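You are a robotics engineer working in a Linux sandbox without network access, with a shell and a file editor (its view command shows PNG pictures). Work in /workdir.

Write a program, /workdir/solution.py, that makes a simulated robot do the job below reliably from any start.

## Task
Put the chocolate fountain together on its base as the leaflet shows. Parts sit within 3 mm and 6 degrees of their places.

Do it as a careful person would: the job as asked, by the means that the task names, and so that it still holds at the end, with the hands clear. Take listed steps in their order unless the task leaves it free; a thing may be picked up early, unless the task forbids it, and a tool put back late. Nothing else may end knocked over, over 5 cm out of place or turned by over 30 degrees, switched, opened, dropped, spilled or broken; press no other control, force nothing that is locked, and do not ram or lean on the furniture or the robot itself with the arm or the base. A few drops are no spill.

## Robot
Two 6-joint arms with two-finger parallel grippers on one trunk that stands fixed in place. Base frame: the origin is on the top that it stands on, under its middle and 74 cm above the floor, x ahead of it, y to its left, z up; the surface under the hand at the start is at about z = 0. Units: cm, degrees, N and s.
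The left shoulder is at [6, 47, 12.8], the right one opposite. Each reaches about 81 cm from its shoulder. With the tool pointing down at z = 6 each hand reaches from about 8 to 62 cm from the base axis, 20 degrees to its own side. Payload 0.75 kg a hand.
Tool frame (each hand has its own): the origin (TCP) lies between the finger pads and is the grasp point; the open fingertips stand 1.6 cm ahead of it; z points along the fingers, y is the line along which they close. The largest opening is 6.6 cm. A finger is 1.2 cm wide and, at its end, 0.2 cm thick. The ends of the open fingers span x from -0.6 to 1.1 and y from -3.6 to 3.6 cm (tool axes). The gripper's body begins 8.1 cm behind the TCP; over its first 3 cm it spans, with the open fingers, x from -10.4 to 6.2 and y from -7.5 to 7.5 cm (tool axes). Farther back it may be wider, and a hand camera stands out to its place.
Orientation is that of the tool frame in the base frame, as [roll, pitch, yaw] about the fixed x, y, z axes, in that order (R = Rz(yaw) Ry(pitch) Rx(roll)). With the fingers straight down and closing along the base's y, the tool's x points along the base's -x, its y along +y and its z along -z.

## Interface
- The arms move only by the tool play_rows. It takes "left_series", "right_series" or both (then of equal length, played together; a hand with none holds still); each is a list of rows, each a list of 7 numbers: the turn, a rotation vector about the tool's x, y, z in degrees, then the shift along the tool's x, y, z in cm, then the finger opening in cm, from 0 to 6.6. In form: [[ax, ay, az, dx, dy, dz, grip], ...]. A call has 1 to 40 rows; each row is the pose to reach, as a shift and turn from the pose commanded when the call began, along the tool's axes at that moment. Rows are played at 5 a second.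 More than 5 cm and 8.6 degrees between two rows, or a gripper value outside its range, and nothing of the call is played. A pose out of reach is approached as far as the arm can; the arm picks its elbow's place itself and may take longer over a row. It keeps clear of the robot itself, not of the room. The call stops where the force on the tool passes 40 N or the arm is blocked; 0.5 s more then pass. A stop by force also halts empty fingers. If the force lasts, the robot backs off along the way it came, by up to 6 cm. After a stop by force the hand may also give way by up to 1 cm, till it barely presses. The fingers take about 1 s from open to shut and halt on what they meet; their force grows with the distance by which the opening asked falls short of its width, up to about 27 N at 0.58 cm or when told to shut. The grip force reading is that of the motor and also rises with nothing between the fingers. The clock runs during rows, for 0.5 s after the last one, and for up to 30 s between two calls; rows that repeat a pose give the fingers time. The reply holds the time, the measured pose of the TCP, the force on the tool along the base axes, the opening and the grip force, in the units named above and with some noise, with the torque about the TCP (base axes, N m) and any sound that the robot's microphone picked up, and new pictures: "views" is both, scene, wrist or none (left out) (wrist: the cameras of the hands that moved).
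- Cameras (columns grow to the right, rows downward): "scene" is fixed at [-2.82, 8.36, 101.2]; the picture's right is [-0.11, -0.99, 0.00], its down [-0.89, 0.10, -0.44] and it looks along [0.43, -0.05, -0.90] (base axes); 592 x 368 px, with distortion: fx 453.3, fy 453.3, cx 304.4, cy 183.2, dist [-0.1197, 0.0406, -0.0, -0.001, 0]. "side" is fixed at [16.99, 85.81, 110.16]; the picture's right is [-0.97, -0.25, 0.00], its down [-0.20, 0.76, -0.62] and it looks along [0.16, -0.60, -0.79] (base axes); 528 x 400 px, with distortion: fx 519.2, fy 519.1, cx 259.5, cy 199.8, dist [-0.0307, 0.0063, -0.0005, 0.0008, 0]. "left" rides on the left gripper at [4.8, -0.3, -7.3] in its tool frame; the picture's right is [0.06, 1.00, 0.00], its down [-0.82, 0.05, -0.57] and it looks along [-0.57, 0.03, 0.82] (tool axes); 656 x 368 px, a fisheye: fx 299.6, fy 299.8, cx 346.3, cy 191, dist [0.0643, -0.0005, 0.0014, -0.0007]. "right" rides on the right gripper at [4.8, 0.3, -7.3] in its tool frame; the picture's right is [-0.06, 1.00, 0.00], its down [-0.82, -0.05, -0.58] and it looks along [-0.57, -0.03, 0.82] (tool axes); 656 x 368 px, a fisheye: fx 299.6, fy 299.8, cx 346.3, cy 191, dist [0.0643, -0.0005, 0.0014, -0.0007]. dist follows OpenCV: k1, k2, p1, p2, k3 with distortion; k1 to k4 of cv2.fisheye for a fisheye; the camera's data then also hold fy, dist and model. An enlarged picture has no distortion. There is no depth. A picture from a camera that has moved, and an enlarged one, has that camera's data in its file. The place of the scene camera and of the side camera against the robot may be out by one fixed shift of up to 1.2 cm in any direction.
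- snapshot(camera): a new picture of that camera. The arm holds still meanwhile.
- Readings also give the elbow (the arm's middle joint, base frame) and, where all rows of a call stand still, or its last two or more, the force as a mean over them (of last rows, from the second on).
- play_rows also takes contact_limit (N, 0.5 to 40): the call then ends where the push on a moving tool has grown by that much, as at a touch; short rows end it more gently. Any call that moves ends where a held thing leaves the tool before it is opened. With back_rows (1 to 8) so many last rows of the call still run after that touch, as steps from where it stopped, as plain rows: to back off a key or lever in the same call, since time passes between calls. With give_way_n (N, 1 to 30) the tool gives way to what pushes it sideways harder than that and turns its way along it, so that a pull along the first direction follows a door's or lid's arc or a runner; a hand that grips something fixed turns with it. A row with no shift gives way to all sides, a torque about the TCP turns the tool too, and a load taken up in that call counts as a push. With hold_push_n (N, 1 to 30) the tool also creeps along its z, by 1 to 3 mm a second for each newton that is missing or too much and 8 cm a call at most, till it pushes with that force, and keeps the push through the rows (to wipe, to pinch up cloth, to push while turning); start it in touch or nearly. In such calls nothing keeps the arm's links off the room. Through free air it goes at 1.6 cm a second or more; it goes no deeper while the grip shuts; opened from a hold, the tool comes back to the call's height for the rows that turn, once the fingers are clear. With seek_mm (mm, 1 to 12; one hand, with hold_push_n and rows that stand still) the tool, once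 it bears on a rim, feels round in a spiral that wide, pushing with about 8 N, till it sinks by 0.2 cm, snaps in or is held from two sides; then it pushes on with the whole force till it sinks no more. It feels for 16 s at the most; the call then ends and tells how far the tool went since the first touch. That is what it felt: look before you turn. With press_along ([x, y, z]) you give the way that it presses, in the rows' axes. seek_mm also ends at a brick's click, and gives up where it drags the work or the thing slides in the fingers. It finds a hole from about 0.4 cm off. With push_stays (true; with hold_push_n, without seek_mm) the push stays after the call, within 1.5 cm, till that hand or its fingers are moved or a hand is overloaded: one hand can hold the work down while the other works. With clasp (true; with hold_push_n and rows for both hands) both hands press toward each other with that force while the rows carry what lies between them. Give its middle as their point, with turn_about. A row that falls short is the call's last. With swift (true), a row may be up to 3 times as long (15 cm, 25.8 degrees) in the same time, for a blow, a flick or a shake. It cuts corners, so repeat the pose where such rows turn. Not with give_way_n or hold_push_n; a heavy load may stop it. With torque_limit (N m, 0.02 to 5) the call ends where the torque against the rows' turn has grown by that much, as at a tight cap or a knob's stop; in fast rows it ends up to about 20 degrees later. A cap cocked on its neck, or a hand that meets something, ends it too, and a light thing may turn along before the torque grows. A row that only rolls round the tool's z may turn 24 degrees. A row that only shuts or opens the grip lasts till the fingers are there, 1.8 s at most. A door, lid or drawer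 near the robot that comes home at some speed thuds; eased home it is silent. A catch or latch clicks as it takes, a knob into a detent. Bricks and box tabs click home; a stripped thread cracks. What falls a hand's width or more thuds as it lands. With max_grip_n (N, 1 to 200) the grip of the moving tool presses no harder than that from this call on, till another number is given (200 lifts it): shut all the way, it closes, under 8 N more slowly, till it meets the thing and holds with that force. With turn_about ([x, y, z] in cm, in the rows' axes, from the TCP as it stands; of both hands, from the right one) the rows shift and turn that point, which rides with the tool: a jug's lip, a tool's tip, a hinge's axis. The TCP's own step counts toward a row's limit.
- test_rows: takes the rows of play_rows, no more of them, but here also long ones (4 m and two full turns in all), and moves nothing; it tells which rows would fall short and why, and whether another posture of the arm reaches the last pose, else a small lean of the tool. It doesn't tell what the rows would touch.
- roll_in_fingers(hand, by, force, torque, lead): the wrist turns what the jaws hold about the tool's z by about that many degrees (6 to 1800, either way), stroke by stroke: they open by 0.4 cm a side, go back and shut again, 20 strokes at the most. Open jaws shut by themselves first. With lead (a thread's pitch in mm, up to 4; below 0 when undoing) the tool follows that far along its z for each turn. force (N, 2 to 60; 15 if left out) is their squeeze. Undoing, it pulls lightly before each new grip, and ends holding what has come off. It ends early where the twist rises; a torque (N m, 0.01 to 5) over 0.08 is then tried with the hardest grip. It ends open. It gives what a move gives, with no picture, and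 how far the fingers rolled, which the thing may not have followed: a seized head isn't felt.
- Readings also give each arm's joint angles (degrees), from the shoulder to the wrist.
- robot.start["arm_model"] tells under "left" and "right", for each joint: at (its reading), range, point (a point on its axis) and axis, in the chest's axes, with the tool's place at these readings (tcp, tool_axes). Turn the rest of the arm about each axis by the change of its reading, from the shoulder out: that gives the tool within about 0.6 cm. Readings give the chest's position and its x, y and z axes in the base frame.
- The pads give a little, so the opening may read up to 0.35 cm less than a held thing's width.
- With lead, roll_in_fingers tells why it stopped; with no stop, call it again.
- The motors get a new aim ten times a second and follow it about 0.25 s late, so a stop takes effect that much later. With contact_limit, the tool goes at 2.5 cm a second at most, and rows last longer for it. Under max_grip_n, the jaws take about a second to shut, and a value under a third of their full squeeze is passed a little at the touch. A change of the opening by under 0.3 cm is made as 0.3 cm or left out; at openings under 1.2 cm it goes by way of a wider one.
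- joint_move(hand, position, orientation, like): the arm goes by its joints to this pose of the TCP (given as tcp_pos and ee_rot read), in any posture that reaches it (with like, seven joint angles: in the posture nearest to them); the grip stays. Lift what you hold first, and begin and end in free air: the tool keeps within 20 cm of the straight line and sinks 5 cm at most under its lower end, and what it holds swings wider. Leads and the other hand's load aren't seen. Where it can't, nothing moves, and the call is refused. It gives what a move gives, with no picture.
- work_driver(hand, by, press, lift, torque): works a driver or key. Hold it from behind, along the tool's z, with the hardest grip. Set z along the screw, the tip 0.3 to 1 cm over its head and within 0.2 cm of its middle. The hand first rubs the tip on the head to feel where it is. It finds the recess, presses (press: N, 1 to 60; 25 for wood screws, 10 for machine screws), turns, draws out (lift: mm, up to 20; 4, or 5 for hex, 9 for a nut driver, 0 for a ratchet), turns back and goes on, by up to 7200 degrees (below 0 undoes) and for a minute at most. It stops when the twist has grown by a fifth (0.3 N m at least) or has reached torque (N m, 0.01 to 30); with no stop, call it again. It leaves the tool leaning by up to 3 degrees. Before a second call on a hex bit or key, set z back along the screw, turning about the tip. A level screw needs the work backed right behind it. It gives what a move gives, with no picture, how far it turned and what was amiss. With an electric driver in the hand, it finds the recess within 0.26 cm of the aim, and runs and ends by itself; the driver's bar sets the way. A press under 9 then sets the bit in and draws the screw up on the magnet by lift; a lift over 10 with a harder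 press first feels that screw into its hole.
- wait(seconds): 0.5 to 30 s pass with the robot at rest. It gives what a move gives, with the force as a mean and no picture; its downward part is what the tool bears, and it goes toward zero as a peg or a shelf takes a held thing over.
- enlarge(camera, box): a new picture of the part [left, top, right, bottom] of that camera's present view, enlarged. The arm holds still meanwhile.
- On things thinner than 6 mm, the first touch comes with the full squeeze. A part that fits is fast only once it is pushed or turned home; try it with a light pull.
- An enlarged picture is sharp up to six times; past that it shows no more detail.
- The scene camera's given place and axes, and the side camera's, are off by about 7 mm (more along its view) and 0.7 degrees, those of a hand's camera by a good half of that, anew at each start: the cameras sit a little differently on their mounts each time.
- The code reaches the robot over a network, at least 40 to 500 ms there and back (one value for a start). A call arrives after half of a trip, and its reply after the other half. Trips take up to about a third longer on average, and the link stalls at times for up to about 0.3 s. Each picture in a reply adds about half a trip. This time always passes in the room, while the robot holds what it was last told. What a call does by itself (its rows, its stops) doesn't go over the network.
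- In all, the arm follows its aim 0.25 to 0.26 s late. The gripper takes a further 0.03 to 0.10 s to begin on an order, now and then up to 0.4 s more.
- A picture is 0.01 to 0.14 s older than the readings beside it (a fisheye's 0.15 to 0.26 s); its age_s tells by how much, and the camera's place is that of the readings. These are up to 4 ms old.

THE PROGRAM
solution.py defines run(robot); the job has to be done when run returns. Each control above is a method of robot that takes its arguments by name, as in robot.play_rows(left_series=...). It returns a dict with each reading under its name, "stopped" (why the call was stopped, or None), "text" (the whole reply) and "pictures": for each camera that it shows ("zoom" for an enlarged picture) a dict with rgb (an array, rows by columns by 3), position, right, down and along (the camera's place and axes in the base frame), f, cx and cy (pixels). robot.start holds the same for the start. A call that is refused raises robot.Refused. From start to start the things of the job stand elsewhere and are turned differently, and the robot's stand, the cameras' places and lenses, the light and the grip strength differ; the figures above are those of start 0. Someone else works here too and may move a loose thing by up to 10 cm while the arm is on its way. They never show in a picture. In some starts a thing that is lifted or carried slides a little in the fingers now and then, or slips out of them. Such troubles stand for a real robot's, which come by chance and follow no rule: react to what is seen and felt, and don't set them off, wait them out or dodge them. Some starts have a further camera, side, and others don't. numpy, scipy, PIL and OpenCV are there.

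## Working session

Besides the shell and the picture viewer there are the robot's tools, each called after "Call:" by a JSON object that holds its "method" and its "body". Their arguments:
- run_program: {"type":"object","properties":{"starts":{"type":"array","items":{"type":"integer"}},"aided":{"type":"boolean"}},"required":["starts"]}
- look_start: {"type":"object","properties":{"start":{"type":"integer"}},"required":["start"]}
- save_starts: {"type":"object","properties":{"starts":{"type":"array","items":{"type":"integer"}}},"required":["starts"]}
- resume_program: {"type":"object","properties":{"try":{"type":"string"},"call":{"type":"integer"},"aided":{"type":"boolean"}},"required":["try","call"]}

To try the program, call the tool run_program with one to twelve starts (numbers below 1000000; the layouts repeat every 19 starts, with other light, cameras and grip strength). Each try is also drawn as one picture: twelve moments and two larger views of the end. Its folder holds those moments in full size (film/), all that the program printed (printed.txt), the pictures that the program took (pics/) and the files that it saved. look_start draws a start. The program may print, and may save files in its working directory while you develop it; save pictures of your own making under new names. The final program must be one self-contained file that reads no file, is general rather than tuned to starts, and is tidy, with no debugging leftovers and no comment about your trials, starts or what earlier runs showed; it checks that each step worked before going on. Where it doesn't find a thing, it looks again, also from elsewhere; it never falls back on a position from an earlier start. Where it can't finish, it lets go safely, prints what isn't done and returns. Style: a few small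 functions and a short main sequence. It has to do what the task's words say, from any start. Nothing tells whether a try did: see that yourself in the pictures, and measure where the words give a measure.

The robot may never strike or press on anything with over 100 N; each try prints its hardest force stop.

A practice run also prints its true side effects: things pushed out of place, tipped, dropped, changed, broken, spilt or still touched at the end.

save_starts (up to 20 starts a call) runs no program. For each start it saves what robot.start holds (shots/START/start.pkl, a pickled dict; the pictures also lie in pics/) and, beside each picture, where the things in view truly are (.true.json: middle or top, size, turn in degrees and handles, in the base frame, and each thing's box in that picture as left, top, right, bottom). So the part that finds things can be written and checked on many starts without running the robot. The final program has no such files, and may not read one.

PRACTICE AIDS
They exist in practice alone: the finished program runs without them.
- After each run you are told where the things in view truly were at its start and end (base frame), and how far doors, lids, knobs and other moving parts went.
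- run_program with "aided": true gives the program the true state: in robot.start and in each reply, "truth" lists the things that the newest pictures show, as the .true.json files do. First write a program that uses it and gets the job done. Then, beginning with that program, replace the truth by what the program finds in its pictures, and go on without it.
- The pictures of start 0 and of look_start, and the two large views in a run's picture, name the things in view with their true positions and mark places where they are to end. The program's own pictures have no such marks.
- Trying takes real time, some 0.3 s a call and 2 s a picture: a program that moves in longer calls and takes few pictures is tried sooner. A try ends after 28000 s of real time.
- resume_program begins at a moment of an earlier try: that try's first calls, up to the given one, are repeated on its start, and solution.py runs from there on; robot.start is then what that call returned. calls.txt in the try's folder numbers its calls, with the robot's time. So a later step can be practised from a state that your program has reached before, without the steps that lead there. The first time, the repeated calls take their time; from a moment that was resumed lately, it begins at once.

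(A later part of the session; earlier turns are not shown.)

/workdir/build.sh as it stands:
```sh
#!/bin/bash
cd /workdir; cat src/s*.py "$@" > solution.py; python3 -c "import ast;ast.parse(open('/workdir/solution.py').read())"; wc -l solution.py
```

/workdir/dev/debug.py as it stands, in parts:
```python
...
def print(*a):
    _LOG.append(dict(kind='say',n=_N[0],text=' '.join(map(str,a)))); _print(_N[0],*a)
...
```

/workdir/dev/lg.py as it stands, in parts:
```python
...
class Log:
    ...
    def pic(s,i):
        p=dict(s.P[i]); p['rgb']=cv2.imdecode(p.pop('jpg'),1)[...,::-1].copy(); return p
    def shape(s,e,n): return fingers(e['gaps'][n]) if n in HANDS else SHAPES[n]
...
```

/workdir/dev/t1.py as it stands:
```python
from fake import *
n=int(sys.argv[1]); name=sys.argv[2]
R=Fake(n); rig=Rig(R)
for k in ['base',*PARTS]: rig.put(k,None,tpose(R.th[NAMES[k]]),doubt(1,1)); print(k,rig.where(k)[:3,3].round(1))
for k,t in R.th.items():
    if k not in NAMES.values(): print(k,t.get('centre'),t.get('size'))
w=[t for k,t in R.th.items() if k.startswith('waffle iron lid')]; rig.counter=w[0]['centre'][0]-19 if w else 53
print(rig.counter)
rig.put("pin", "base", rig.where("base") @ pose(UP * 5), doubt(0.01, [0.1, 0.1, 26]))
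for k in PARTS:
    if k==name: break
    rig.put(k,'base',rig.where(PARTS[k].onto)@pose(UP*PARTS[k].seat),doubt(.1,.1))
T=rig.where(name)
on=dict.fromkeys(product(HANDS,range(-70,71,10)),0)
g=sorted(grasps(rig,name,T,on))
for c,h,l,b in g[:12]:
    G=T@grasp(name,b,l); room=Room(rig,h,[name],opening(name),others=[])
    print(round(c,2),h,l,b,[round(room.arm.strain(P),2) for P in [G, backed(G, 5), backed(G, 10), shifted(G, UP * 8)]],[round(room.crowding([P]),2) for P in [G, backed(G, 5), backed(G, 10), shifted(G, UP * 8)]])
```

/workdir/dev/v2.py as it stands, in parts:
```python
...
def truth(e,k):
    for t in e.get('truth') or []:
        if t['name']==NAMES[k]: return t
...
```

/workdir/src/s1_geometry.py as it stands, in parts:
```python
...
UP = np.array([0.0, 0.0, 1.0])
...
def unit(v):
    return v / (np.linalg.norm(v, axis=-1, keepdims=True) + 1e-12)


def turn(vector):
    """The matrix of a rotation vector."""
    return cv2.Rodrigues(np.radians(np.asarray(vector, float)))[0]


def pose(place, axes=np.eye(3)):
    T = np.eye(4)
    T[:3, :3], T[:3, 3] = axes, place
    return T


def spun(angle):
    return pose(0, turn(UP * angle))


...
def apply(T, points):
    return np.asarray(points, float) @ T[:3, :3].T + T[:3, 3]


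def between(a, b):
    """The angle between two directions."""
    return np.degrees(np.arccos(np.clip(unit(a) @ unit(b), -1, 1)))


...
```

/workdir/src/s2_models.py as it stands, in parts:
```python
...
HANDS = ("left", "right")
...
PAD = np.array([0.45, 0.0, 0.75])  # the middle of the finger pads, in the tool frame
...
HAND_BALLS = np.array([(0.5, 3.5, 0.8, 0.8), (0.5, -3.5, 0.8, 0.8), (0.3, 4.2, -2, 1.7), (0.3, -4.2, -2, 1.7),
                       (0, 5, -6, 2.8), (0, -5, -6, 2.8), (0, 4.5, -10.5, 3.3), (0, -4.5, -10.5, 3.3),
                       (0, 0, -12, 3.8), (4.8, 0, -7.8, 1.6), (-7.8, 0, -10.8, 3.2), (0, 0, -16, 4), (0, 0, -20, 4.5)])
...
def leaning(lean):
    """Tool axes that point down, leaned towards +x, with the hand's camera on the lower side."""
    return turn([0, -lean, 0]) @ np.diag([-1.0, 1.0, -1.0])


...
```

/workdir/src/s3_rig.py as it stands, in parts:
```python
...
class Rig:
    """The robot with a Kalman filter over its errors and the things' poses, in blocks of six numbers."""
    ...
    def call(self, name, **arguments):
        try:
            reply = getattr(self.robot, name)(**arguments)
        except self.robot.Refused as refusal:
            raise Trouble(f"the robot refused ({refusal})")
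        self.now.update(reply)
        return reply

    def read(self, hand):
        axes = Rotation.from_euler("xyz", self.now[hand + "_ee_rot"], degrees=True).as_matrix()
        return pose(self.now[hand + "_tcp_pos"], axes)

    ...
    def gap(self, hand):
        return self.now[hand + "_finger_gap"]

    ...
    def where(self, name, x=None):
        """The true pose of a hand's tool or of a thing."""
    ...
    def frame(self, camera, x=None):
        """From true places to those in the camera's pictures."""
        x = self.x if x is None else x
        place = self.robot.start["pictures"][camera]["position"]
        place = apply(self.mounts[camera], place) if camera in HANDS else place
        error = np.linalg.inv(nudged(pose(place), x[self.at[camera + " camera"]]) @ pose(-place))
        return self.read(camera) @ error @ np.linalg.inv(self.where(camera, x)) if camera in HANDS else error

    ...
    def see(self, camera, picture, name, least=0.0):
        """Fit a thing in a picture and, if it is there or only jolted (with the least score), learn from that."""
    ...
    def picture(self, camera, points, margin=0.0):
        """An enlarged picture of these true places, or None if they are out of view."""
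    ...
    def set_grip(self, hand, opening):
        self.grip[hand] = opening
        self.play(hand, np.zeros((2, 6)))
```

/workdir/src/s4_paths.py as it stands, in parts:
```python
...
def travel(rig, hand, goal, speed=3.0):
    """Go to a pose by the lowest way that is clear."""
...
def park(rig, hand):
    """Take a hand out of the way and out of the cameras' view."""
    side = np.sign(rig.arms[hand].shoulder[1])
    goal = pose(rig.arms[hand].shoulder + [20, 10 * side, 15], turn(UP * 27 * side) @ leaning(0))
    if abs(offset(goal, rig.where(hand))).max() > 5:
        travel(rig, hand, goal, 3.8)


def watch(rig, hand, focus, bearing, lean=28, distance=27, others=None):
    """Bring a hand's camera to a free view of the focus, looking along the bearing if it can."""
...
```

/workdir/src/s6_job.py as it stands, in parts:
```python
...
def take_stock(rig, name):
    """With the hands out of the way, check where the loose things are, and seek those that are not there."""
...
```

```bash
cd /workdir/dev; python3 lg.py 011_start16 0 135 say,match | cut -c1-150 | head -70;  python3 lg.py 011_start16 280 345 say,match,see | cut -c1-170 | head -50
```

```text
 20  match scene base   v18 p1 0.46 n279 [37.2 9.7 1.0] tilt 0
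 21  match scene base   v1 p1 0.42 n409 [37.3 9.5 0.9] tilt 0
 21  match scene large  v18 p2 0.62 n104 [42.5 41.7 1.4] tilt 2
 22  match scene large  v1 p2 0.74 n250 [42.3 41.4 2.4] tilt 1
 22  match scene medium v18 p2 0.83 n111 [27.7 -25.3 1.7] tilt 1
 23  match scene medium v1 p2 0.87 n216 [27.7 -25.3 1.8] tilt 1
 23  match scene small  v18 p2 0.82 n96 [42.6 -15.3 1.8] tilt 1
 24  match scene small  v1 p2 0.87 n191 [42.6 -15.3 1.9] tilt 1
 24  match scene tube   v18 p2 0.54 n174 [36.0 -5.0 2.0] tilt 1
 25  match scene tube   v1 p34 0.65 n354 [36.0 -5.0 2.3] tilt 1
 25  match scene crown  v18 p2 0.55 n102 [43.8 -28.6 2.0] tilt 1
 26  match scene crown  v1 p34 0.67 n208 [43.6 -28.4 2.4] tilt 0
 26  match scene auger  v18 p25 0.53 n110 [42.6 24.5 2.0] tilt 1
 27  match scene auger  v1 p25 0.57 n215 [42.5 24.5 2.4] tilt 1
 27  match scene guide  v18 p2 0.79 n48 [31.2 25.2 2.1] tilt 8
 28  match scene guide  v1 p34 0.60 n89 [31.2 25.2 2.5] tilt 10
 46  match side  base   v18 p1 0.50 n350 [38.2 7.9 1.2] tilt 0
 47  match side  base   v1 p1 0.52 n476 [38.2 7.8 1.3] tilt 0
 49  match right base   v1 p1 0.09 n172 [22.5 -1.6 1.1] tilt 0
 52  match left  base   v1 p1 0.40 n352 [38.3 9.6 1.6] tilt 0
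 55  match right base   v1 p1 0.08 n274 [1.9 -5.7 1.1] tilt 0
 58  match left  base   v1 p1 0.16 n282 [1.8 1.3 1.6] tilt 0
 61  match right base   v1 p1 0.12 n352 [55.3 -18.7 1.2] tilt 0
 64  match left  base   v1 p1 0.12 n300 [61.1 17.8 1.5] tilt 0
 67  match right base   v1 p1 0.10 n339 [42.2 -20.6 1.2] tilt 0
 70  match left  base   v1 p1 0.15 n310 [33.4 20.5 1.5] tilt 0
 73  match right base   v1 p1 0.12 n320 [2.3 -29.8 1.1] tilt 0
 76  match left  base   v1 p1 0.09 n225 [1.7 37.4 1.5] tilt 0
 79  match right base   v1 p1 0.17 n325 [61.7 -39.0 1.1] tilt 0
 82  match left  base   v1 p1 0.12 n308 [58.7 39.9 1.5] tilt 0
 85  match right base   v1 p1 0.16 n405 [40.3 -58.4 1.2] tilt 0
 88  match left  base   v1 p1 0.14 n395 [42.5 60.3 1.6] tilt 0
 91  match right base   v1 p1 0.13 n174 [1.4 -43.9 1.1] tilt 0
 94  match left  base   v1 p1 0.11 n267 [21.0 59.7 1.5] tilt 0
 97  match right base   v1 p1 0.17 n412 [62.7 -48.1 1.1] tilt 0
100  match left  base   v1 p1 0.19 n414 [59.4 56.5 1.4] tilt 0
100 >>> Trouble with the auger: it can't be found.
126  match scene base   v18 p1 0.52 n277 [36.8 9.6 2.5] tilt 0
127  match scene base   v1 p1 0.56 n410 [36.7 9.6 2.8] tilt 0
282  see left  tube   ok (0.67) 0.66 n256  m3   d[-0.11 -0.22 -0.09][-0.6 0.2 0.1] err[-0.08 -0.20 0.09] tilt 0.1/0
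282  see left  base   ok  0.70 n304  m1   d[0.00 0.04 0.09][-0.1 -0.0 -0.0] err[-0.08 -0.11 0.11] tilt 0.2/0
283  see right tube   ok (0.59) 0.60 n153  m4   d[-0.06 0.14 0.02][0.1 0.2 0.0] err[-0.07 -0.15 0.12] tilt 0.2/0
283  see right base   ok  0.80 n186  m1   d[-0.01 -0.06 0.02][-0.0 0.0 -0.0] err[-0.08 -0.11 0.11] tilt 0.2/0
287  see left  tube   ok (0.66) 0.66 n498  m0   d[0.01 -0.10 -0.08][0.1 -0.2 -0.0] err[-0.09 -0.23 0.10] tilt 0.1/0
287  see left  base   ok  0.78 n437  m1   d[0.00 0.09 0.12][-0.0 0.0 -0.0] err[-0.08 -0.11 0.11] tilt 0.2/0
288  see right tube   ok (0.63) 0.62 n418  m2   d[0.04 0.12 -0.02][0.4 -0.1 -0.0] err[-0.10 -0.24 0.10] tilt 0.1/0
288  see right base   ok  0.94 n163  m1   d[-0.01 -0.08 -0.01][-0.2 0.0 -0.0] err[-0.08 -0.11 0.11] tilt 0.2/0
291  see scene large  ok  0.79 n254  m0   d[0.02 0.02 -0.07][0.0 -0.0 -0.0] err[0.26 -0.20 -0.33] tilt 0.1/0
292  see scene medium ok  0.87 n216  m0   d[0.01 -0.07 -0.20][0.0 0.0 -0.0] err[-0.26 -0.09 -0.29] tilt 0.2/0
293  see scene small  ok  0.88 n190  m0   d[0.04 -0.05 -0.18][-0.0 0.0 -0.0] err[-0.24 -0.19 -0.31] tilt 0.2/0
294  see scene crown  ok (0.65) 0.65 n208  m0   d[0.02 -0.04 -0.10][-0.0 0.0 -0.0] err[-0.41 -0.01 0.28] tilt 0.1/0
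295  see scene guide  ok (0.57) 0.53 n84   m0   d[0.01 0.01 -0.09][0.1 0.1 0.2] err[0.12 -0.10 0.10] tilt 9.3/0
296  see scene base   ok  0.92 n390  m1   d[-0.10 0.00 0.65][-0.0 -0.0 -0.0] err[-0.09 -0.12 0.11] tilt 0.2/0
298  see left  large  ok (0.61) 0.61 n443  m5   d[-0.15 -0.28 0.39][0.5 -0.2 -0.2] err[0.16 -0.31 -0.02] tilt 0.2/0
300  see left  large  ok (0.61) 0.62 n432  m1   d[-0.04 -0.05 0.05][0.2 -0.1 -0.1] err[0.15 -0.32 0.01] tilt 0.3/0
302  see left  large  NO (0.17) 0.07 n396  m14  d[0.14 -0.22 0.22][-0.4 -0.8 0.0] err[5.75 3.98 0.01] tilt 0.3/0
303  see left  large  JOLT(0.29) 0.57 n121  m12  d[4.65 2.11 0.74][2.5 25.6 2.0] err[10.85 6.59 0.26] tilt 25.8/0
306  see left  large  NO (0.19) 0.12 n387  m22  d[0.68 -0.06 0.34][0.0 -2.3 -1.0] err[10.85 6.59 0.26] tilt 25.8/0
307  see left  large  JOLT(0.57) 0.58 n150  m34  d[11.20 3.72 3.09][-0.5 -1.4 -0.2] err[21.63 11.57 2.72] tilt 24.5/0
307 >>> Trouble with the large: no hand can get at it.
309  see scene large  NO (0.16) 0.12 n238  m8   d[-0.53 0.30 0.03][0.4 0.2 0.1] err[21.63 11.57 2.72] tilt 24.5/0
310  see side  large  NO (0.25) 0.23 n168  m2   d[-1.09 -0.05 -0.48][0.7 0.7 -0.3] err[21.63 11.57 2.72] tilt 24.5/0
311  see scene medium ok  0.88 n216  m0   d[0.01 -0.06 -0.19][-0.0 0.0 0.0] err[-0.19 -0.14 -0.36] tilt 0.2/0
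312  see scene small  ok  0.88 n189  m0   d[0.03 -0.04 -0.14][0.0 0.0 -0.0] err[-0.18 -0.21 -0.37] tilt 0.2/0
313  see scene crown  ok (0.65) 0.65 n208  m0   d[0.03 -0.04 -0.11][-0.0 -0.0 0.0] err[-0.33 -0.03 0.21] tilt 0.1/0
314  see scene guide  ok (0.57) 0.52 n75   m0   d[0.01 -0.00 0.02][0.0 -0.1 -0.2] err[0.11 -0.14 0.10] tilt 9.4/0
315  see scene base   ok  0.92 n394  m1   d[-0.10 0.01 0.63][-0.0 -0.0 -0.0] err[-0.08 -0.15 0.11] tilt 0.1/0
333  match scene large  v18 p2 0.80 n129 [36.6 37.1 2.7] tilt 1
334  match scene large  v1 p2 0.81 n255 [36.5 37.1 2.6] tilt 1
334  see scene large  ok  0.81 n255  m0   d[0.08 0.12 -0.22][0.1 0.3 0.0] err[0.09 -0.25 -0.13] tilt 0.3/0
336  see left  large  ok  0.74 n441  m2   d[-0.07 -0.24 0.13][-0.2 -0.2 -0.0] err[0.12 -0.35 0.01] tilt 0.1/0
338  see left  large  ok (0.66) 0.66 n438  m0   d[-0.00 -0.03 -0.00][-0.0 -0.1 -0.0] err[0.12 -0.35 0.01] tilt 0.1/0
340  see left  large  ok (0.62) 0.62 n395  m0   d[-0.00 -0.05 -0.02][-0.1 -0.1 -0.0] err[0.12 -0.36 -0.01] tilt 0.1/0
345  see left  large  ok  0.73 n295  m0   d[0.06 -0.03 0.04][-0.4 -0.2 -0.0] err[0.14 -0.35 0.06] tilt 0.7/1
```

```bash
cd /workdir/dev; python3 - <<'E'
from lg import *
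g=Log('011_start9')
ids=[243,261]+[e['pic'] for e in g.L if e['kind']=='call' and e['n'] in(522,523) and 'pic' in e]
ims=[cv2.resize(g.pic(i)['rgb'][...,::-1],None,fx=420/g.pic(i)['rgb'].shape[0],fy=420/g.pic(i)['rgb'].shape[0]) for i in ids]
print([i.shape for i in ims])
cv2.imwrite('/workdir/view/c5_b.png',np.hstack([i[:420] for i in ims]))
E
```

```text
[(420, 667, 3), (420, 556, 3), (420, 420, 3), (420, 420, 3)]
```

View /workdir/view/c5_b.png

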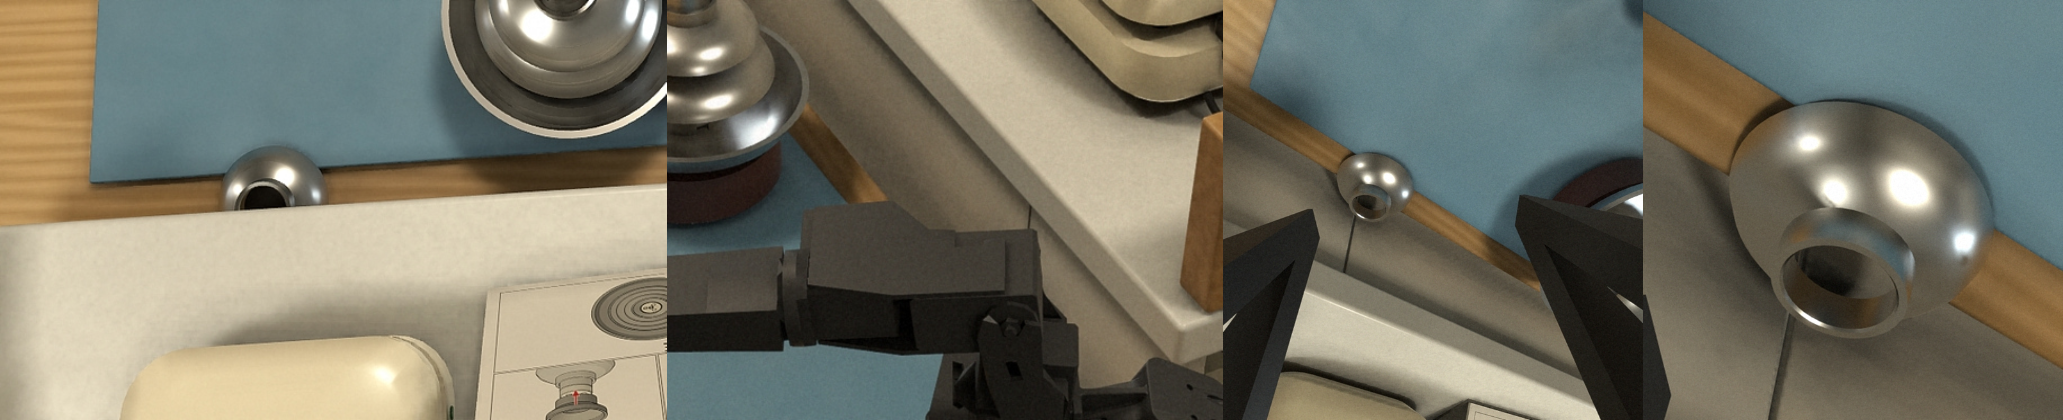

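```bash
cd /workdir/dev; python3 lg.py 011_start11 528 625 call,say | cut -c1-230; python3 t1.py 11 guide | cut -c1-200 | sed 's/np.float64//g'; python3 - <<'E'
from lg import *
for run in sorted(glob.glob('/workdir/runs/0[01][0-9]_*/log.pkl')):
    if int(run.split('/')[-2][:3])<7: continue
    try: g=Log(run)
    except Exception as x: continue
    last={}
    for e in g.L:
        if e['kind']=='call' and e.get('stopped') and 'left the tool' in e['stopped']:
            nm=[n for n,p in e['parent'].items() if p in HANDS]
            print(run.split('/')[-2],e['n'],nm,e['stack'][-30:],e['state'][nm[0]][:3,3].round(1) if nm else '')
E
```

```text
530 R nce/place/release/move r2  c[0.15 0.04 1.02] p[29.36 6.37 20.19] F[-1 -1 4] g3.85 sma[-0.02 0.03 10.45] t0.6 
531 R place/release/set_grip r2  c[0.00 0.00 0.00] p[29.35 6.36 20.17] F[-0 0 0] g6.16  
532 R nce/place/release/move r8  c[-4.85 -5.38 6.10] p[24.49 1.38 25.53] F[2 4 -0] g6.16  
535 L stock/park/travel/move r31 c[-5.12 -35.08 17.25] p[25.33 56.63 27.59] F[-2 -1 -2] g6.61  
536 R stock/park/travel/move r19 c[-41.71 -26.66 28.75] p[25.88 -57.05 27.14] F[-1 1 -2] g6.16  
540 L k/approach/travel/move r34 c[31.22 20.06 -1.75] p[35.04 34.91 17.66] F[-1 1 0] g5.39  
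541 L k/approach/travel/move r5  c[-0.33 2.99 1.90] p[33.83 37.72 18.67] F[2 -2 -0] g5.39  
541 >>> Trouble with the guide: the arm met something or came to its limit.
542 L stock/park/travel/move r21 c[18.23 0.46 12.82] p[26.16 57.23 27.17] F[-1 -2 -2] g5.39  
546 L k/approach/travel/move r14 c[16.17 -27.55 -21.16] p[37.91 25.23 9.12] F[-2 1 0] g5.39  
548 L nce/pick/approach/move r4  c[2.59 -0.76 -1.03] p[40.31 24.54 7.87] F[-2 2 1] g5.39  
550 L nce/pick/approach/move r4  c[2.56 0.72 -2.34] p[42.72 25.10 5.32] F[-2 2 2] g5.39  
552 L nce/pick/approach/move r4  c[2.53 0.71 -1.96] p[45.14 25.77 3.16] F[-2 1 1] g5.39  
553 L k/approach/settle/move r2  c[0.51 0.19 -0.57] p[45.58 25.74 2.56] F[-2 2 1] g5.39  
554 L k/approach/settle/move r2  c[-0.09 0.26 0.81] p[45.77 25.85 2.81] F[2 -3 -3] g5.39  
555 L k/approach/settle/move r3  c[-0.38 0.29 -1.35] p[45.46 26.02 2.34] F[-0 -0 2] g5.39  
556 L k/approach/settle/move r2  c[0.41 -0.41 0.74] p[45.54 26.06 2.47] F[-1 1 -0] g5.39  
557 L k/approach/settle/move r2  c[0.09 -0.24 0.37] p[45.59 25.93 2.51] F[-0 0 -1] g5.39  
558 L /advance/pick/set_grip r2  c[0.00 0.00 0.00] p[45.68 25.81 2.60] F[-1 -0 1] g3.01  
559 L ount/advance/pick/move r7  c[-0.02 -0.27 3.58] p[45.73 25.95 5.64] F[0 -0 -3] g3.01 gui[-3.00 24.93 -2.50] t30.1 
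561 L e/set_down/travel/move r19 c[6.38 14.72 13.30] p[27.20 36.16 5.54] F[2 -2 -0] g3.01 gui[-24.81 19.89 -1.20] t88.7 
562 L e/set_down/settle/move r3  c[-0.26 0.26 -1.65] p[27.03 36.27 4.31] F[0 -1 1] g3.01 gui[-25.02 19.85 -2.36] t90.6 
563 L e/set_down/settle/move r3  c[0.41 -0.26 0.89] p[27.14 36.24 4.51] F[1 -1 -2] g3.01 gui[-24.92 19.91 -2.18] t89.9 
564 L ce/set_down/lower/move r5  c[-0.28 0.24 -1.00] p[27.24 36.16 4.16] F[0 0 1] g3.01 gui[-24.79 19.90 -2.54] t89.9 
565 L ce/set_down/lower/move r3  c[-0.07 0.09 -0.33] p[27.19 36.15 3.86] F[0 -0 0] g3.01 gui[-24.82 19.87 -2.83] t90.0 
566 L ce/set_down/lower/move r3  c[-0.00 0.11 -0.33] p[27.14 36.22 3.54] F[1 -0 2] g3.01 gui[-24.89 19.90 -3.16] t89.7 
567 L ce/set_down/lower/move r3  c[0.05 0.01 -0.30] p[27.18 36.19 3.23] F[1 0 2] g3.01 gui[-24.84 19.91 -3.46] t89.8 
568 L ce/set_down/lower/move r3  c[-0.00 0.03 -0.30] p[27.16 36.27 3.11] F[-3 0 15] g3.01 gui[-24.91 19.94 -3.57] t90.1 
569 L ce/set_down/lower/move r3  c[-0.00 -0.07 -0.30] p[27.09 36.14 2.90] F[-5 2 20] g2.97 gui[-24.86 19.79 -3.80] t89.7 
570 L ce/set_down/lower/move r3  c[0.12 0.14 -0.29] p[27.10 36.12 2.79] F[-6 2 27] g2.94 gui[-24.84 19.80 -3.92] t89.4 
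571 L ce/set_down/lower/move r3  c[0.21 0.03 -0.23] p[27.15 36.08 2.51] F[-8 0 27] g2.94 gui[-24.78 19.81 -4.19] t89.6 
572 L ce/set_down/lower/move r3  c[-0.12 0.26 -0.38] p[27.15 36.06 2.40] F[-10 -1 38] g2.94 gui[-24.77 19.80 -4.30] t89.6 
573 L ce/set_down/lower/move r3  c[0.04 0.17 -0.29] p[27.14 36.06 2.44] F[-0 0 5] g2.94 gui[-24.77 19.80 -4.26] t89.6 stopped in row 2 (left hand): the force on the tool passed i
574 L ce/set_down/lower/move r5  c[0.01 0.00 -0.04] p[27.12 36.04 2.45] F[-0 0 1] g2.69 gui[-24.77 19.77 -4.26] t89.6 
574 >>> Trouble with the guide: the arm met something or came to its limit.
576 L e/set_down/travel/move r4  c[0.13 -0.47 3.99] p[27.03 36.09 5.88] F[-0 -0 -2] g2.69 gui[-24.85 19.83 0.30] t90.5 
577 L e/set_down/travel/move r10 c[-0.69 1.36 -1.94] p[26.09 36.03 4.34] F[2 -2 -1] g2.69 gui[-24.39 20.39 -1.24] t90.3 
578 L e/set_down/settle/move r3  c[-0.26 0.41 -1.48] p[25.97 36.20 3.21] F[0 -0 2] g2.69 gui[-24.60 20.43 -2.38] t90.1 
579 L e/set_down/settle/move r2  c[0.12 -0.30 0.76] p[25.99 36.10 3.56] F[3 -2 -1] g2.69 gui[-24.51 20.37 -2.05] t89.9 
580 L ce/set_down/lower/move r4  c[0.01 0.04 -0.73] p[25.85 36.16 3.02] F[-2 2 0] g2.69 gui[-24.63 20.33 -2.56] t90.5 
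581 L ce/set_down/lower/move r3  c[-0.07 0.27 -0.50] p[26.04 36.06 2.69] F[0 -1 2] g2.69 gui[-24.43 20.39 -2.89] t90.4 
582 L ce/set_down/lower/move r3  c[-0.06 0.09 -0.33] p[25.96 36.23 2.45] F[0 -1 10] g2.69 gui[-24.61 20.45 -3.14] t90.2 
583 L ce/set_down/lower/move r3  c[-0.01 -0.17 -0.31] p[25.95 36.22 2.43] F[-7 3 28] g2.69 gui[-24.60 20.45 -3.17] t90.0 
584 L ce/set_down/lower/move r3  c[0.03 -0.10 -0.31] p[25.95 36.21 2.41] F[-11 7 36] g2.69 gui[-24.60 20.44 -3.18] t90.2 
585 L ce/set_down/lower/move r3  c[0.04 -0.09 -0.30] p[25.95 36.22 2.45] F[-1 1 5] g2.69 gui[-24.61 20.44 -3.13] t90.4 stopped in row 3 (left hand): the force on the tool passed i
586 L ce/set_down/lower/move r5  c[-0.00 -0.01 -0.04] p[25.95 36.23 2.46] F[-0 0 4] g2.69 gui[-24.61 20.45 -3.13] t90.2 
586 >>> Trouble with the guide: the arm met something or came to its limit.
587 L r/set_down/travel/move r3  c[0.07 -0.51 3.95] p[25.81 36.28 5.91] F[0 -0 -3] g2.69 gui[-24.77 20.36 0.32] t90.2 
588 L r/set_down/travel/move r11 c[-4.30 -2.83 -2.58] p[25.22 30.92 4.05] F[-2 3 -0] g2.69 gui[-19.67 16.32 -1.54] t90.5 
589 L r/set_down/settle/move r2  c[-0.19 0.16 -0.73] p[25.36 30.61 3.64] F[-0 -0 1] g2.69 gui[-19.34 16.20 -1.94] t90.5 
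590 L r/set_down/settle/move r2  c[-0.25 0.30 -0.18] p[25.18 30.82 3.45] F[1 0 0] g2.69 gui[-19.64 16.24 -2.14] t90.4 
591 L er/set_down/lower/move r3  c[0.02 -0.02 -0.31] p[25.10 30.84 3.16] F[0 -0 1] g2.69 gui[-19.69 16.19 -2.44] t90.3 
592 L er/set_down/lower/move r3  c[0.07 0.04 -0.30] p[25.21 30.80 2.86] F[1 0 2] g2.69 gui[-19.58 16.24 -2.73] t90.4 
593 L er/set_down/lower/move r3  c[-0.06 0.08 -0.32] p[25.12 30.82 2.51] F[1 -0 0] g2.69 gui[-19.68 16.20 -3.09] t90.2 
594 L er/set_down/lower/move r3  c[0.04 0.01 -0.30] p[25.11 30.86 2.47] F[-5 2 20] g2.69 gui[-19.71 16.21 -3.12] t90.4 
595 L er/set_down/lower/move r2  c[0.08 -0.01 -0.28] p[25.10 30.86 2.45] F[-10 8 29] g2.69 gui[-19.72 16.20 -3.13] t90.7 
596 L er/set_down/lower/move r2  c[0.13 -0.01 -0.27] p[25.09 30.87 2.48] F[-1 2 8] g2.69 gui[-19.73 16.21 -3.10] t90.6 stopped in row 2 (left hand): the force on the tool passed i
597 L er/set_down/lower/move r5  c[0.00 -0.01 -0.03] p[25.10 30.87 2.49] F[-1 1 3] g2.69 gui[-19.72 16.21 -3.09] t90.6 
598 L e/set_down/travel/move r3  c[-0.02 -0.50 3.96] p[25.02 30.91 5.91] F[-0 -0 -3] g2.69 gui[-19.82 16.16 0.33] t90.6 
599 L e/set_down/travel/move r28 c[8.46 1.59 -1.04] p[25.89 34.05 5.37] F[2 -2 1] g2.69 gui[-19.91 17.33 -0.22] t90.4 
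600 L e/set_down/travel/move r5  c[-0.13 -0.84 0.05] p[25.47 33.59 5.36] F[-2 2 -1] g2.69 gui[-20.07 17.25 -0.22] t90.7 
600 >>> Trouble with the guide: the arm met something or came to its limit.
602 L e/set_down/travel/move r19 c[-0.91 -6.89 -1.59] p[25.64 31.85 5.10] F[-2 2 -0] g2.69 gui[-18.47 15.42 -0.54] t89.9 
603 L e/set_down/travel/move r5  c[-0.43 1.26 0.21] p[25.86 32.69 5.44] F[2 -1 -1] g2.69 gui[-19.05 16.72 -0.16] t91.1 
603 >>> Trouble with the guide: the arm met something or came to its limit.
605 L e/set_down/travel/move r12 c[5.12 -5.94 -2.39] p[24.96 25.28 3.75] F[-2 2 -0] g2.69 gui[-15.86 12.18 -1.86] t90.4 
606 L e/set_down/settle/move r2  c[0.23 -0.51 -0.28] p[25.13 24.83 3.47] F[-1 2 0] g2.69 gui[-15.43 11.99 -2.14] t90.5 
607 L ce/set_down/lower/move r4  c[-0.13 0.41 -0.54] p[25.23 24.65 3.26] F[1 0 1] g2.69 gui[-15.23 11.94 -2.35] t90.6 
608 L ce/set_down/lower/move r3  c[-0.09 0.17 -0.30] p[25.14 24.77 2.94] F[1 -1 1] g2.69 gui[-15.37 11.96 -2.67] t90.4 
609 L ce/set_down/lower/move r3  c[0.04 0.06 -0.29] p[25.10 24.81 2.61] F[1 -1 1] g2.69 gui[-15.43 11.96 -3.00] t90.4 
610 L ce/set_down/lower/move r3  c[0.10 0.05 -0.29] p[25.11 24.84 2.50] F[-3 1 11] g2.69 gui[-15.44 11.98 -3.12] t90.4 
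611 L ce/set_down/lower/move r3  c[0.04 0.01 -0.30] p[25.11 24.84 2.48] F[-7 6 24] g2.69 gui[-15.44 11.98 -3.14] t90.4 
612 L ce/set_down/lower/move r3  c[0.04 0.00 -0.30] p[25.11 24.84 2.46] F[-12 11 36] g2.69 gui[-15.44 11.98 -3.16] t90.4 
613 L /set_down/release/move r2  c[-0.02 -0.54 1.18] p[25.12 24.84 2.51] F[-2 3 4] g2.69 gui[-15.43 11.99 -3.11] t90.4 
614 L _down/release/set_grip r2  c[0.00 0.00 0.00] p[25.15 24.77 2.49] F[-1 0 -0] g5.39  
615 L /set_down/release/move r8  c[-1.72 -1.38 9.27] p[23.93 24.06 11.37] F[1 -0 -2] g5.39  
616 L stock/park/travel/move r37 c[-7.95 -32.16 16.77] p[25.76 57.06 27.40] F[-1 -1 -2] g5.39  
620 L k/approach/travel/move r37 c[13.85 37.63 2.28] p[19.38 22.17 9.60] F[-0 4 0] g5.39  
622 L nce/pick/approach/move r3  c[1.20 -0.08 -0.27] p[20.50 21.74 9.07] F[-0 -4 -0] g5.39  
624 L nce/pick/approach/move r5  c[2.14 2.04 -3.57] p[22.35 23.44 5.80] F[0 -0 1] g5.39  
base [29.6  6.   1.1]
auger [37.8 20.5  1. ]
tube [ 33.9 -10.6   1. ]
large [19.  33.9  1. ]
medium [ 25.6 -28.1   1. ]
small [ 42.7 -32.2   0.7]
guide [46.  25.3  0.5]
crown [26.  -9.4  1. ]
blue parts board [31.6, 5.5, 1.2] [78.0, 26.0, 2.3]
fountain leaflet [61.9, 16.2, 28.6] [37.0, 19.3, 26.5]
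waffle iron lid [67.0, -14.9, 24.2] None
waffle iron [67.0, -16.6, 18.9] [21.6, 18.9, 7.2]
waffle iron cord [63.0, -32.0, 16.9] None
waffle iron plug [64.0, -37.3, 24.3] [3.6, 4.0, 4.3]
waffle iron dial [72.8, -6.3, 18.9] None
48.0
1.27 left -40 255 [(0.32), (0.15), (0.02), (0.13)] [(0.32), (0.0), (0.0), (0.3)]
1.52 left 50 75 [(0.62), (0.34), (0.14), (0.12)] [(0.3), (0.0), (0.0), (0.27)]
1.87 left -30 255 [(0.34), (0.24), (0.24), (0.36)] [(0.43), (0.0), (0.0), (0.3)]
2.21 left -40 270 [(0.0), (0.0), (0.0), (0.0)] [(0.73), (0.0), (0.0), (0.71)]
2.28 left -30 270 [(0.01), (0.02), (0.03), (0.08)] [(0.73), (0.0), (0.0), (0.71)]
2.55 left 50 90 [(0.32), (0.24), (0.18), (0.06)] [(0.7), (0.0), (0.02), (0.67)]
3.03 left 40 90 [(0.05), (0.03), (0.01), (0.0)] [(0.99), (0.0), (0.0), (0.67)]
3.17 left 40 75 [(0.33), (0.14), (0.01), (0.05)] [(0.97), (0.0), (0.0), (0.27)]
3.81 left 40 105 [(0.11), (0.08), (0.06), (0.02)] [(1.22), (0.0), (0.0), (1.2)]
4.22 left -40 240 [(1.22), (1.01), (0.77), (1.03)] [(0.73), (0.0), (0.0), (0.71)]
4.38 left -30 285 [(0.0), (0.0), (0.0), (0.0)] [(1.34), (0.18), (0.07), (1.25)]
4.45 left -30 240 [(1.33), (1.11), (0.95), (1.11)] [(0.73), (0.0), (0.0), (0.71)]
008_start13 166 ['tube'] mount/place/travel/move [ 37.2 -11.9  23.9]
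009_start0 389 [] mount/pick/set_grip 
009_start1 330 ['medium'] mount/place/travel/move [ 28.5 -25.6  12.6]
010_start7 289 ['medium'] mount/place/travel/move [ 27.9 -25.8   4.3]
011_start11 314 ['medium'] ount/advance/place/travel/move [ 25.8 -27.6  26.8]
011_start11 353 ['medium'] ount/advance/place/travel/move [ 25.6 -26.8  12.6]
011_start11 390 ['medium'] mount/advance/pick/move [ 25.7 -26.9   4.1]
011_start9 282 ['medium'] ount/advance/place/travel/move [ 30.3 -18.6  14.1]
011_start9 318 ['medium'] mount/advance/pick/move [ 30.4 -18.5   4. ]
011_start9 374 ['medium'] ount/advance/place/travel/move [ 29.9 -18.7  19.4]
011_start9 474 ['small'] ount/advance/place/travel/move [ 44.5 -17.1  22.8]
```

```bash
cd /workdir/dev; cat > t2.py <<'E'
from lg import *
for run in sorted(glob.glob('/workdir/runs/0[01][0-9]_*/log.pkl')):
    if int(run.split('/')[-2][:3])<int(sys.argv[1]): continue
    try: g=Log(run)
    except Exception as x: continue
    C=[e for e in g.L if e['kind']=='call']
    for i,e in enumerate(C):
        if e['stack'].endswith('pick/set_grip') and i+4<len(C):
            h=[k for k in e['args'] if k.endswith('series')][0][:-7]; f=C[i+3]
            nm=[n for n,p in C[i+1]['parent'].items() if p==h]
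            if not nm or nm[0] not in sys.argv[2:] or nm[0] not in f['state']: continue
            slip=any('left the tool' in (c.get('stopped') or '') for c in C[i+1:i+8])
            H=np.linalg.inv(f['state'][nm[0]])@f['state'][h]; p=apply(H,PAD); z=H[:3,2]; b=unit(z*[1,1,0])
            print(run.split('/')[-2],e['n'],nm[0],h[0],'lean %.0f'%between(z,-UP),'pad fwd %.2f side %.2f z %.2f'%(p@b,p@np.cross(UP,b),p[2]),'gap',e[h+'_finger_gap'],C[i+1][h+'_finger_gap'],'force',e[h+'_finger_force'],C[i+1][h+'_finger_force'],'SLIP'*slip)
E
python3 t2.py 9 medium small | sort -k3,3 -s
```

```text
009_start0 315 medium r lean 45 pad fwd 0.02 side -0.04 z 2.96 gap 4.3 4.3 force 26.8 27.3 
009_start1 325 medium r lean 45 pad fwd 0.07 side 0.05 z 3.03 gap 4.32 4.32 force 27.1 26.7 SLIP
009_start1 367 medium r lean 45 pad fwd 0.03 side 0.05 z 2.96 gap 4.26 4.26 force 26.4 26.5 
009_start3 308 medium r lean 44 pad fwd -0.03 side -0.00 z 2.82 gap 4.32 4.32 force 32.9 32.8 
009_start4 285 medium r lean 40 pad fwd 0.14 side 0.02 z 2.95 gap 4.3 4.3 force 26.6 26.8 
009_start5 286 medium r lean 45 pad fwd -0.00 side -0.00 z 2.98 gap 4.29 4.29 force 33.0 32.2 
009_start6 270 medium r lean 40 pad fwd 0.05 side -0.04 z 2.82 gap 4.32 4.32 force 23.4 23.8 
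010_start10 315 medium r lean 45 pad fwd 0.02 side 0.03 z 2.91 gap 4.3 4.3 force 32.7 32.5 
010_start12 281 medium l lean 45 pad fwd 0.01 side 0.01 z 2.94 gap 4.26 4.26 force 29.7 29.3 
010_start13 274 medium r lean 35 pad fwd 0.12 side -0.03 z 2.94 gap 4.32 4.32 force 29.5 29.4 
010_start2 262 medium l lean 45 pad fwd -0.00 side -0.04 z 2.78 gap 4.31 4.31 force 33.1 33.3 
010_start7 284 medium r lean 45 pad fwd 0.01 side 0.00 z 3.01 gap 4.3 4.3 force 32.9 33.0 SLIP
010_start7 328 medium r lean 45 pad fwd -0.07 side -0.00 z 2.90 gap 4.27 4.27 force 32.1 32.4 
011_start11 311 medium r lean 40 pad fwd 0.05 side -0.01 z 2.98 gap 4.3 4.3 force 33.2 32.9 SLIP
011_start11 350 medium r lean 40 pad fwd -0.06 side -0.01 z 2.90 gap 4.3 4.3 force 33.0 33.0 SLIP
011_start11 427 medium r lean 40 pad fwd 0.08 side 0.08 z 2.91 gap 4.3 4.3 force 33.1 33.1 
011_start14 297 medium r lean 30 pad fwd 0.08 side 0.00 z 2.90 gap 4.33 4.33 force 25.8 25.9 
011_start15 287 medium r lean 40 pad fwd -0.03 side -0.00 z 3.06 gap 4.29 4.29 force 20.8 20.8 
011_start16 428 medium r lean 45 pad fwd -0.07 side -0.01 z 2.96 gap 4.34 4.34 force 22.5 23.0 
011_start8 294 medium r lean 35 pad fwd 0.07 side -0.05 z 3.01 gap 4.29 4.29 force 32.8 32.3 
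011_start9 279 medium r lean 45 pad fwd 0.10 side -0.02 z 2.89 gap 4.26 4.26 force 30.9 30.5 SLIP
011_start9 317 medium r lean 45 pad fwd 0.27 side 0.13 z 6.01 gap 4.26 1.49 force 31.5 0.1 SLIP
011_start9 371 medium r lean 45 pad fwd 0.12 side -0.00 z 3.06 gap 4.24 4.24 force 31.0 31.1 SLIP
011_start9 410 medium r lean 45 pad fwd 0.09 side 0.02 z 2.96 gap 4.26 4.26 force 31.4 30.8 
009_start0 406 small r lean 50 pad fwd 0.07 side -0.02 z 2.87 gap 3.87 3.87 force 27.3 27.1 
009_start1 442 small r lean 45 pad fwd 0.05 side 0.04 z 2.85 gap 3.86 3.86 force 26.3 26.7 
009_start3 377 small r lean 45 pad fwd 0.22 side 0.07 z 3.20 gap 3.84 3.84 force 33.1 32.5 
009_start4 346 small r lean 40 pad fwd 0.06 side 0.02 z 2.90 gap 3.88 3.88 force 27.2 26.9 
009_start5 358 small r lean 50 pad fwd -0.00 side -0.02 z 2.91 gap 3.87 3.87 force 32.5 33.0 
009_start6 343 small r lean 45 pad fwd 0.18 side -0.02 z 3.32 gap 3.89 3.89 force 24.3 23.9 
010_start10 384 small r lean 45 pad fwd -0.00 side -0.02 z 2.92 gap 3.83 3.83 force 32.5 33.2 
010_start12 357 small r lean 55 pad fwd 0.00 side -0.00 z 2.86 gap 3.85 3.85 force 30.1 29.6 
010_start13 345 small r lean 40 pad fwd 0.08 side -0.01 z 2.95 gap 3.86 3.86 force 29.3 29.1 
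010_start2 330 small r lean 50 pad fwd -0.00 side -0.03 z 2.80 gap 3.82 3.82 force 32.9 33.0 
010_start7 396 small r lean 45 pad fwd 0.09 side -0.03 z 2.91 gap 3.88 3.88 force 33.1 33.0 
011_start11 494 small r lean 50 pad fwd -0.06 side -0.07 z 2.91 gap 3.88 3.88 force 32.7 32.5 
011_start14 361 small r lean 30 pad fwd 0.09 side -0.05 z 2.89 gap 3.82 3.82 force 26.0 25.8 
011_start15 350 small r lean 45 pad fwd -0.06 side 0.02 z 2.98 gap 3.87 3.87 force 21.4 21.2 
011_start16 486 small r lean 45 pad fwd 0.09 side -0.03 z 3.00 gap 3.85 3.85 force 23.2 22.7 
011_start8 351 small r lean 35 pad fwd 0.13 side 0.05 z 2.91 gap 3.87 3.85 force 32.7 33.0 
011_start9 471 small r lean 45 pad fwd 0.26 side -0.02 z 2.92 gap 3.84 3.84 force 31.2 30.9 SLIP
```

```bash
cd /workdir/dev; python3 - <<'E'
from lg import *
g=Log('010_start10')
print([ (e['n'],truth(e,'guide')) for e in g.L if e['kind']=='call' and truth(e,'guide')][-1])
for e in g.L:
    if e['kind']=='call' and 'pic' in e and truth(e,'guide') and e['args'].get('camera') in HANDS: print(e['n'],e['pic'],e['args']['camera'],e['stack'][-25:],end='; ')
E
```

```text
(458, {'name': 'auger guide', 'centre': [50.7, 8.5, 1.4], 'size': [3.2, 3.2, 1.8], 'yaw': -80.0, 'tilt': 30, 'foot_top_z': [-0.3, 3.1]})
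50 48 right take_stock/search/picture; 51 49 right stock/search/find/picture; 53 50 left take_stock/search/picture; 54 51 left stock/search/find/picture; 56 52 right take_stock/search/picture; 58 53 left take_stock/search/picture; 60 54 right take_stock/search/picture; 62 55 left take_stock/search/picture; 64 56 right take_stock/search/picture; 66 57 left take_stock/search/picture; 67 58 left stock/search/find/picture; 69 59 left ck/calibrate/look/picture; 71 60 left ck/calibrate/look/picture; 73 61 left ck/calibrate/look/picture; 74 62 left ck/calibrate/look/picture; 77 63 right ck/calibrate/look/picture; 79 64 right ck/calibrate/look/picture; 81 65 right ck/calibrate/look/picture; 82 66 right ck/calibrate/look/picture; 86 67 left pick/confirm/look/picture; 88 68 left pick/confirm/look/picture; 90 69 left pick/confirm/look/picture; 95 70 left pick/confirm/look/picture; 97 71 right e/check_base/look/picture; 101 72 right line_up/look/look/picture; 102 73 left line_up/look/look/picture; 104 74 right line_up/look/look/picture; 105 75 left line_up/look/look/picture; 110 76 right line_up/look/look/picture; 111 77 left line_up/look/look/picture; 115 78 right ss_gate/look/look/picture; 116 79 left ss_gate/look/look/picture; 122 80 right ce/seat/look/look/picture; 123 81 left ce/seat/look/look/picture; 127 82 right mount/place/look/picture; 128 83 left mount/place/look/picture; 140 91 right pick/confirm/look/picture; 142 92 right pick/confirm/look/picture; 144 93 right pick/confirm/look/picture; 149 94 right pick/confirm/look/picture; 150 95 right pick/confirm/look/picture; 152 96 left e/check_base/look/picture; 158 97 left line_up/look/look/picture; 159 98 right line_up/look/look/picture; 160 99 left k/check_base/look/picture; 163 100 left line_up/look/look/picture; 164 101 right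 line_up/look/look/picture; 165 102 left k/check_base/look/picture; 170 103 left line_up/look/look/picture; 171 104 right line_up/look/look/picture; 172 105 left k/check_base/look/picture; 179 106 left ss_gate/look/look/picture; 180 107 right ss_gate/look/look/picture; 197 108 left line_up/look/look/picture; 198 109 right line_up/look/look/picture; 203 110 left ss_gate/look/look/picture; 204 111 right ss_gate/look/look/picture; 210 112 left ce/seat/look/look/picture; 211 113 right ce/seat/look/look/picture; 215 114 left mount/place/look/picture; 216 115 right mount/place/look/picture; 226 122 left pick/confirm/look/picture; 228 123 left pick/confirm/look/picture; 230 124 left pick/confirm/look/picture; 235 125 left pick/confirm/look/picture; 237 126 right e/check_base/look/picture; 243 127 right line_up/look/look/picture; 244 128 left line_up/look/look/picture; 246 129 right line_up/look/look/picture; 247 130 left line_up/look/look/picture; 253 131 right line_up/look/look/picture; 254 132 left line_up/look/look/picture; 260 133 right ss_gate/look/look/picture; 261 134 left ss_gate/look/look/picture; 264 135 right line_up/look/look/picture; 265 136 left line_up/look/look/picture; 270 137 right ss_gate/look/look/picture; 271 138 left ss_gate/look/look/picture; 275 139 right line_up/look/look/picture; 276 140 left line_up/look/look/picture; 281 141 right ss_gate/look/look/picture; 282 142 left ss_gate/look/look/picture; 291 143 right ce/seat/look/look/picture; 292 144 left ce/seat/look/look/picture; 296 145 right mount/place/look/picture; 297 146 left mount/place/look/picture; 307 152 right pick/confirm/look/picture; 309 153 right pick/confirm/look/picture; 311 154 right pick/confirm/look/picture; 317 155 right pick/confirm/look/picture; 319 156 left e/check_base/look/picture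; 325 157 left line_up/look/look/picture; 326 158 right line_up/look/look/picture; 328 159 left line_up/look/look/picture; 329 160 right line_up/look/look/picture; 335 161 left line_up/look/look/picture; 336 162 right line_up/look/look/picture; 343 163 left ss_gate/look/look/picture; 344 164 right ss_gate/look/look/picture; 348 165 left line_up/look/look/picture; 349 166 right line_up/look/look/picture; 354 167 left ss_gate/look/look/picture; 355 168 right ss_gate/look/look/picture; 363 169 left ce/seat/look/look/picture; 364 170 right ce/seat/look/look/picture; 368 171 left mount/place/look/picture; 369 172 right mount/place/look/picture; 377 177 right pick/confirm/look/picture; 379 178 right pick/confirm/look/picture; 381 179 right pick/confirm/look/picture; 386 180 right pick/confirm/look/picture; 388 181 left e/check_base/look/picture; 395 182 left line_up/look/look/picture; 396 183 right line_up/look/look/picture; 400 184 left line_up/look/look/picture; 401 185 right line_up/look/look/picture; 408 186 left line_up/look/look/picture; 409 187 right line_up/look/look/picture; 414 188 left ss_gate/look/look/picture; 415 189 right ss_gate/look/look/picture; 423 190 left ce/seat/look/look/picture; 424 191 right ce/seat/look/look/picture; 428 192 left mount/place/look/picture; 429 193 right mount/place/look/picture; 
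```

```bash
cd /workdir; cat > dev/e5.py <<'E'


def run(robot):
    import pickle
    rig = Rig(robot); out=[]
    for hand in HANDS: rig.see(hand, dict(robot.start["pictures"][hand]), hand)
    take_stock(rig,'auger')
    print(rig.counter, rig.where('guide')[:3,2:].T)
    for hand,focus,b,l in (('left',[51,8,5],-70,25),('right',[51,-12,8],20,35)):
        watch(rig,hand,np.array(focus,float),b,l,30)
        p=rig.call('snapshot',camera=hand)['pictures'][hand]; out.append((p,rig.frame(hand),rig.where(hand),rig.gap(hand)))
        p=rig.picture(hand,np.array([focus],float),10); out.append((p,rig.frame(hand),rig.where(hand),rig.gap(hand)))
        park(rig,hand)
    rig.set_grip('right',4.4)
    eye=np.array(robot.start['pictures']['scene']['position'])
    for spin in (0,90):
        z=np.array([0.5,0.85,-0.15]); P=np.array([30,-5,26.]); v=unit(eye-(P-8*z)); z=unit(z-v*(z@v)); x=-v; T=pose(P,np.c_[x,np.cross(z,x),z])@spun(spin)
        travel(rig,'right',T)
        p=rig.picture('scene',apply(rig.where('right'),HAND_BALLS[:,:3]),4); out.append((p,rig.frame('scene'),rig.where('right'),rig.gap('right')))
    pickle.dump([({k:v for k,v in o[0].items() if isinstance(k,str)},*o[1:]) for o in out],open('out.pkl','wb'))
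E
./build.sh dev/e5.py
```

```text
1359 solution.py
```

Call:
{"method": "run_program", "body": {"starts": [10], "aided": true}}

```text
start 10: the program crashed; ended at 115 s after 87 calls; force stops 0; side effects: none; picture: runs/012_start10/film.png
truly, at the start (base frame, cm): chocolate fountain base middle [37.5, 7.7, 4.9], turned -90.0 degrees; fountain auger middle [42.6, 22.7, 8.9], turned -90.0 degrees; fountain tube middle [44.0, -13.4, 8.5], turned -53.0 degrees; large fountain tier middle [28.0, 38.8, 2.6], turned -114.0 degrees; medium fountain tier middle [29.6, -22.9, 2.6], turned -73.0 degrees; small fountain tier middle [41.5, -27.0, 2.6], turned -90.0 degrees; auger guide middle [50.7, 8.5, 1.4], turned -81.0 degrees; fountain crown middle [21.7, -6.6, 2.3], turned -124.0 degrees; blue parts board middle [36.5, 7.7, 1.2], turned -90.0 degrees; fountain leaflet middle [64.6, 23.5, 28.6], turned -85.0 degrees; waffle iron cord middle [68.0, -27.0, 16.9]; waffle iron plug middle [69.0, -32.3, 24.3], turned 180.0 degrees; waffle iron lid middle [72.0, -9.9, 24.2], turned to -0.0 degrees (shut 0.0, open 100.0); waffle iron middle [72.0, -11.6, 18.9], turned 180.0 degrees
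truly, at the end (base frame, cm): chocolate fountain base middle [37.5, 7.7, 4.9], turned -90.0 degrees; fountain auger middle [42.6, 22.7, 8.9], turned -90.0 degrees; fountain tube middle [44.0, -13.4, 8.5], turned -53.0 degrees; large fountain tier middle [28.0, 38.8, 2.6], turned -114.0 degrees; medium fountain tier middle [29.6, -22.9, 2.6], turned -73.0 degrees; small fountain tier middle [41.5, -27.0, 2.6], turned -90.0 degrees; auger guide middle [50.7, 8.5, 1.4], turned -81.0 degrees; fountain crown middle [21.7, -6.6, 2.3], turned -124.0 degrees; blue parts board middle [36.5, 7.7, 1.2], turned -90.0 degrees; waffle iron cord middle [68.0, -27.0, 16.9]; waffle iron lid middle [72.0, -9.9, 24.2], turned to -0.0 degrees (shut 0.0, open 100.0); waffle iron middle [72.0, -11.6, 18.9], turned 180.0 degrees; waffle iron plug middle [69.0, -32.3, 24.3], turned 180.0 degrees
truly, parts that move: waffle iron lid turns from 0 (shut) to 100 (open) degrees: -0 at the start, -0 to -0 on the way, -0 at the end; top baking drawer slides from 0 (shut) to 392 (open) mm: 0 at the start, 0 to 0 on the way, 0 at the end
52.59463564400909 [[ 0.52957229 -0.05813882  0.84627009]
 [50.53320561  8.78446608  1.42846358]]
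Traceback (most recent call last):
  File "solution.py", line 1357, in run
    travel(rig,'right',T)
    ~~~~~~^^^^^^^^^^^^^^^
  File "solution.py", line 824, in travel
    rig.move(hand, stop, speed)
    ~~~~~~~~^^^^^^^^^^^^^^^^^^^
  File "solution.py", line 725, in move
    raise Trouble("the arm met something or came to its limit")
<run_path>.Trouble: the arm met something or came to its limit
```

```bash
cd /workdir; python3 - <<'E'
s=open('dev/e5.py').read()
a=s.index("    for spin in (0,90):"); b=s.index("    pickle.dump")
s=s[:a]+'''    for spin in (0,45,90,135):
      with suppress(Trouble):
        T=pose([32,-6,27.],turn(UP*57)@leaning(85))@spun(spin)
        travel(rig,'right',T)
        p=rig.picture('scene',apply(rig.where('right'),HAND_BALLS[:,:3]),4); out.append((p,rig.frame('scene'),rig.where('right'),rig.gap('right')))
'''+s[b:]
open('dev/e5.py','w').write(s)
E
./build.sh dev/e5.py
```

```text
1360 solution.py
```

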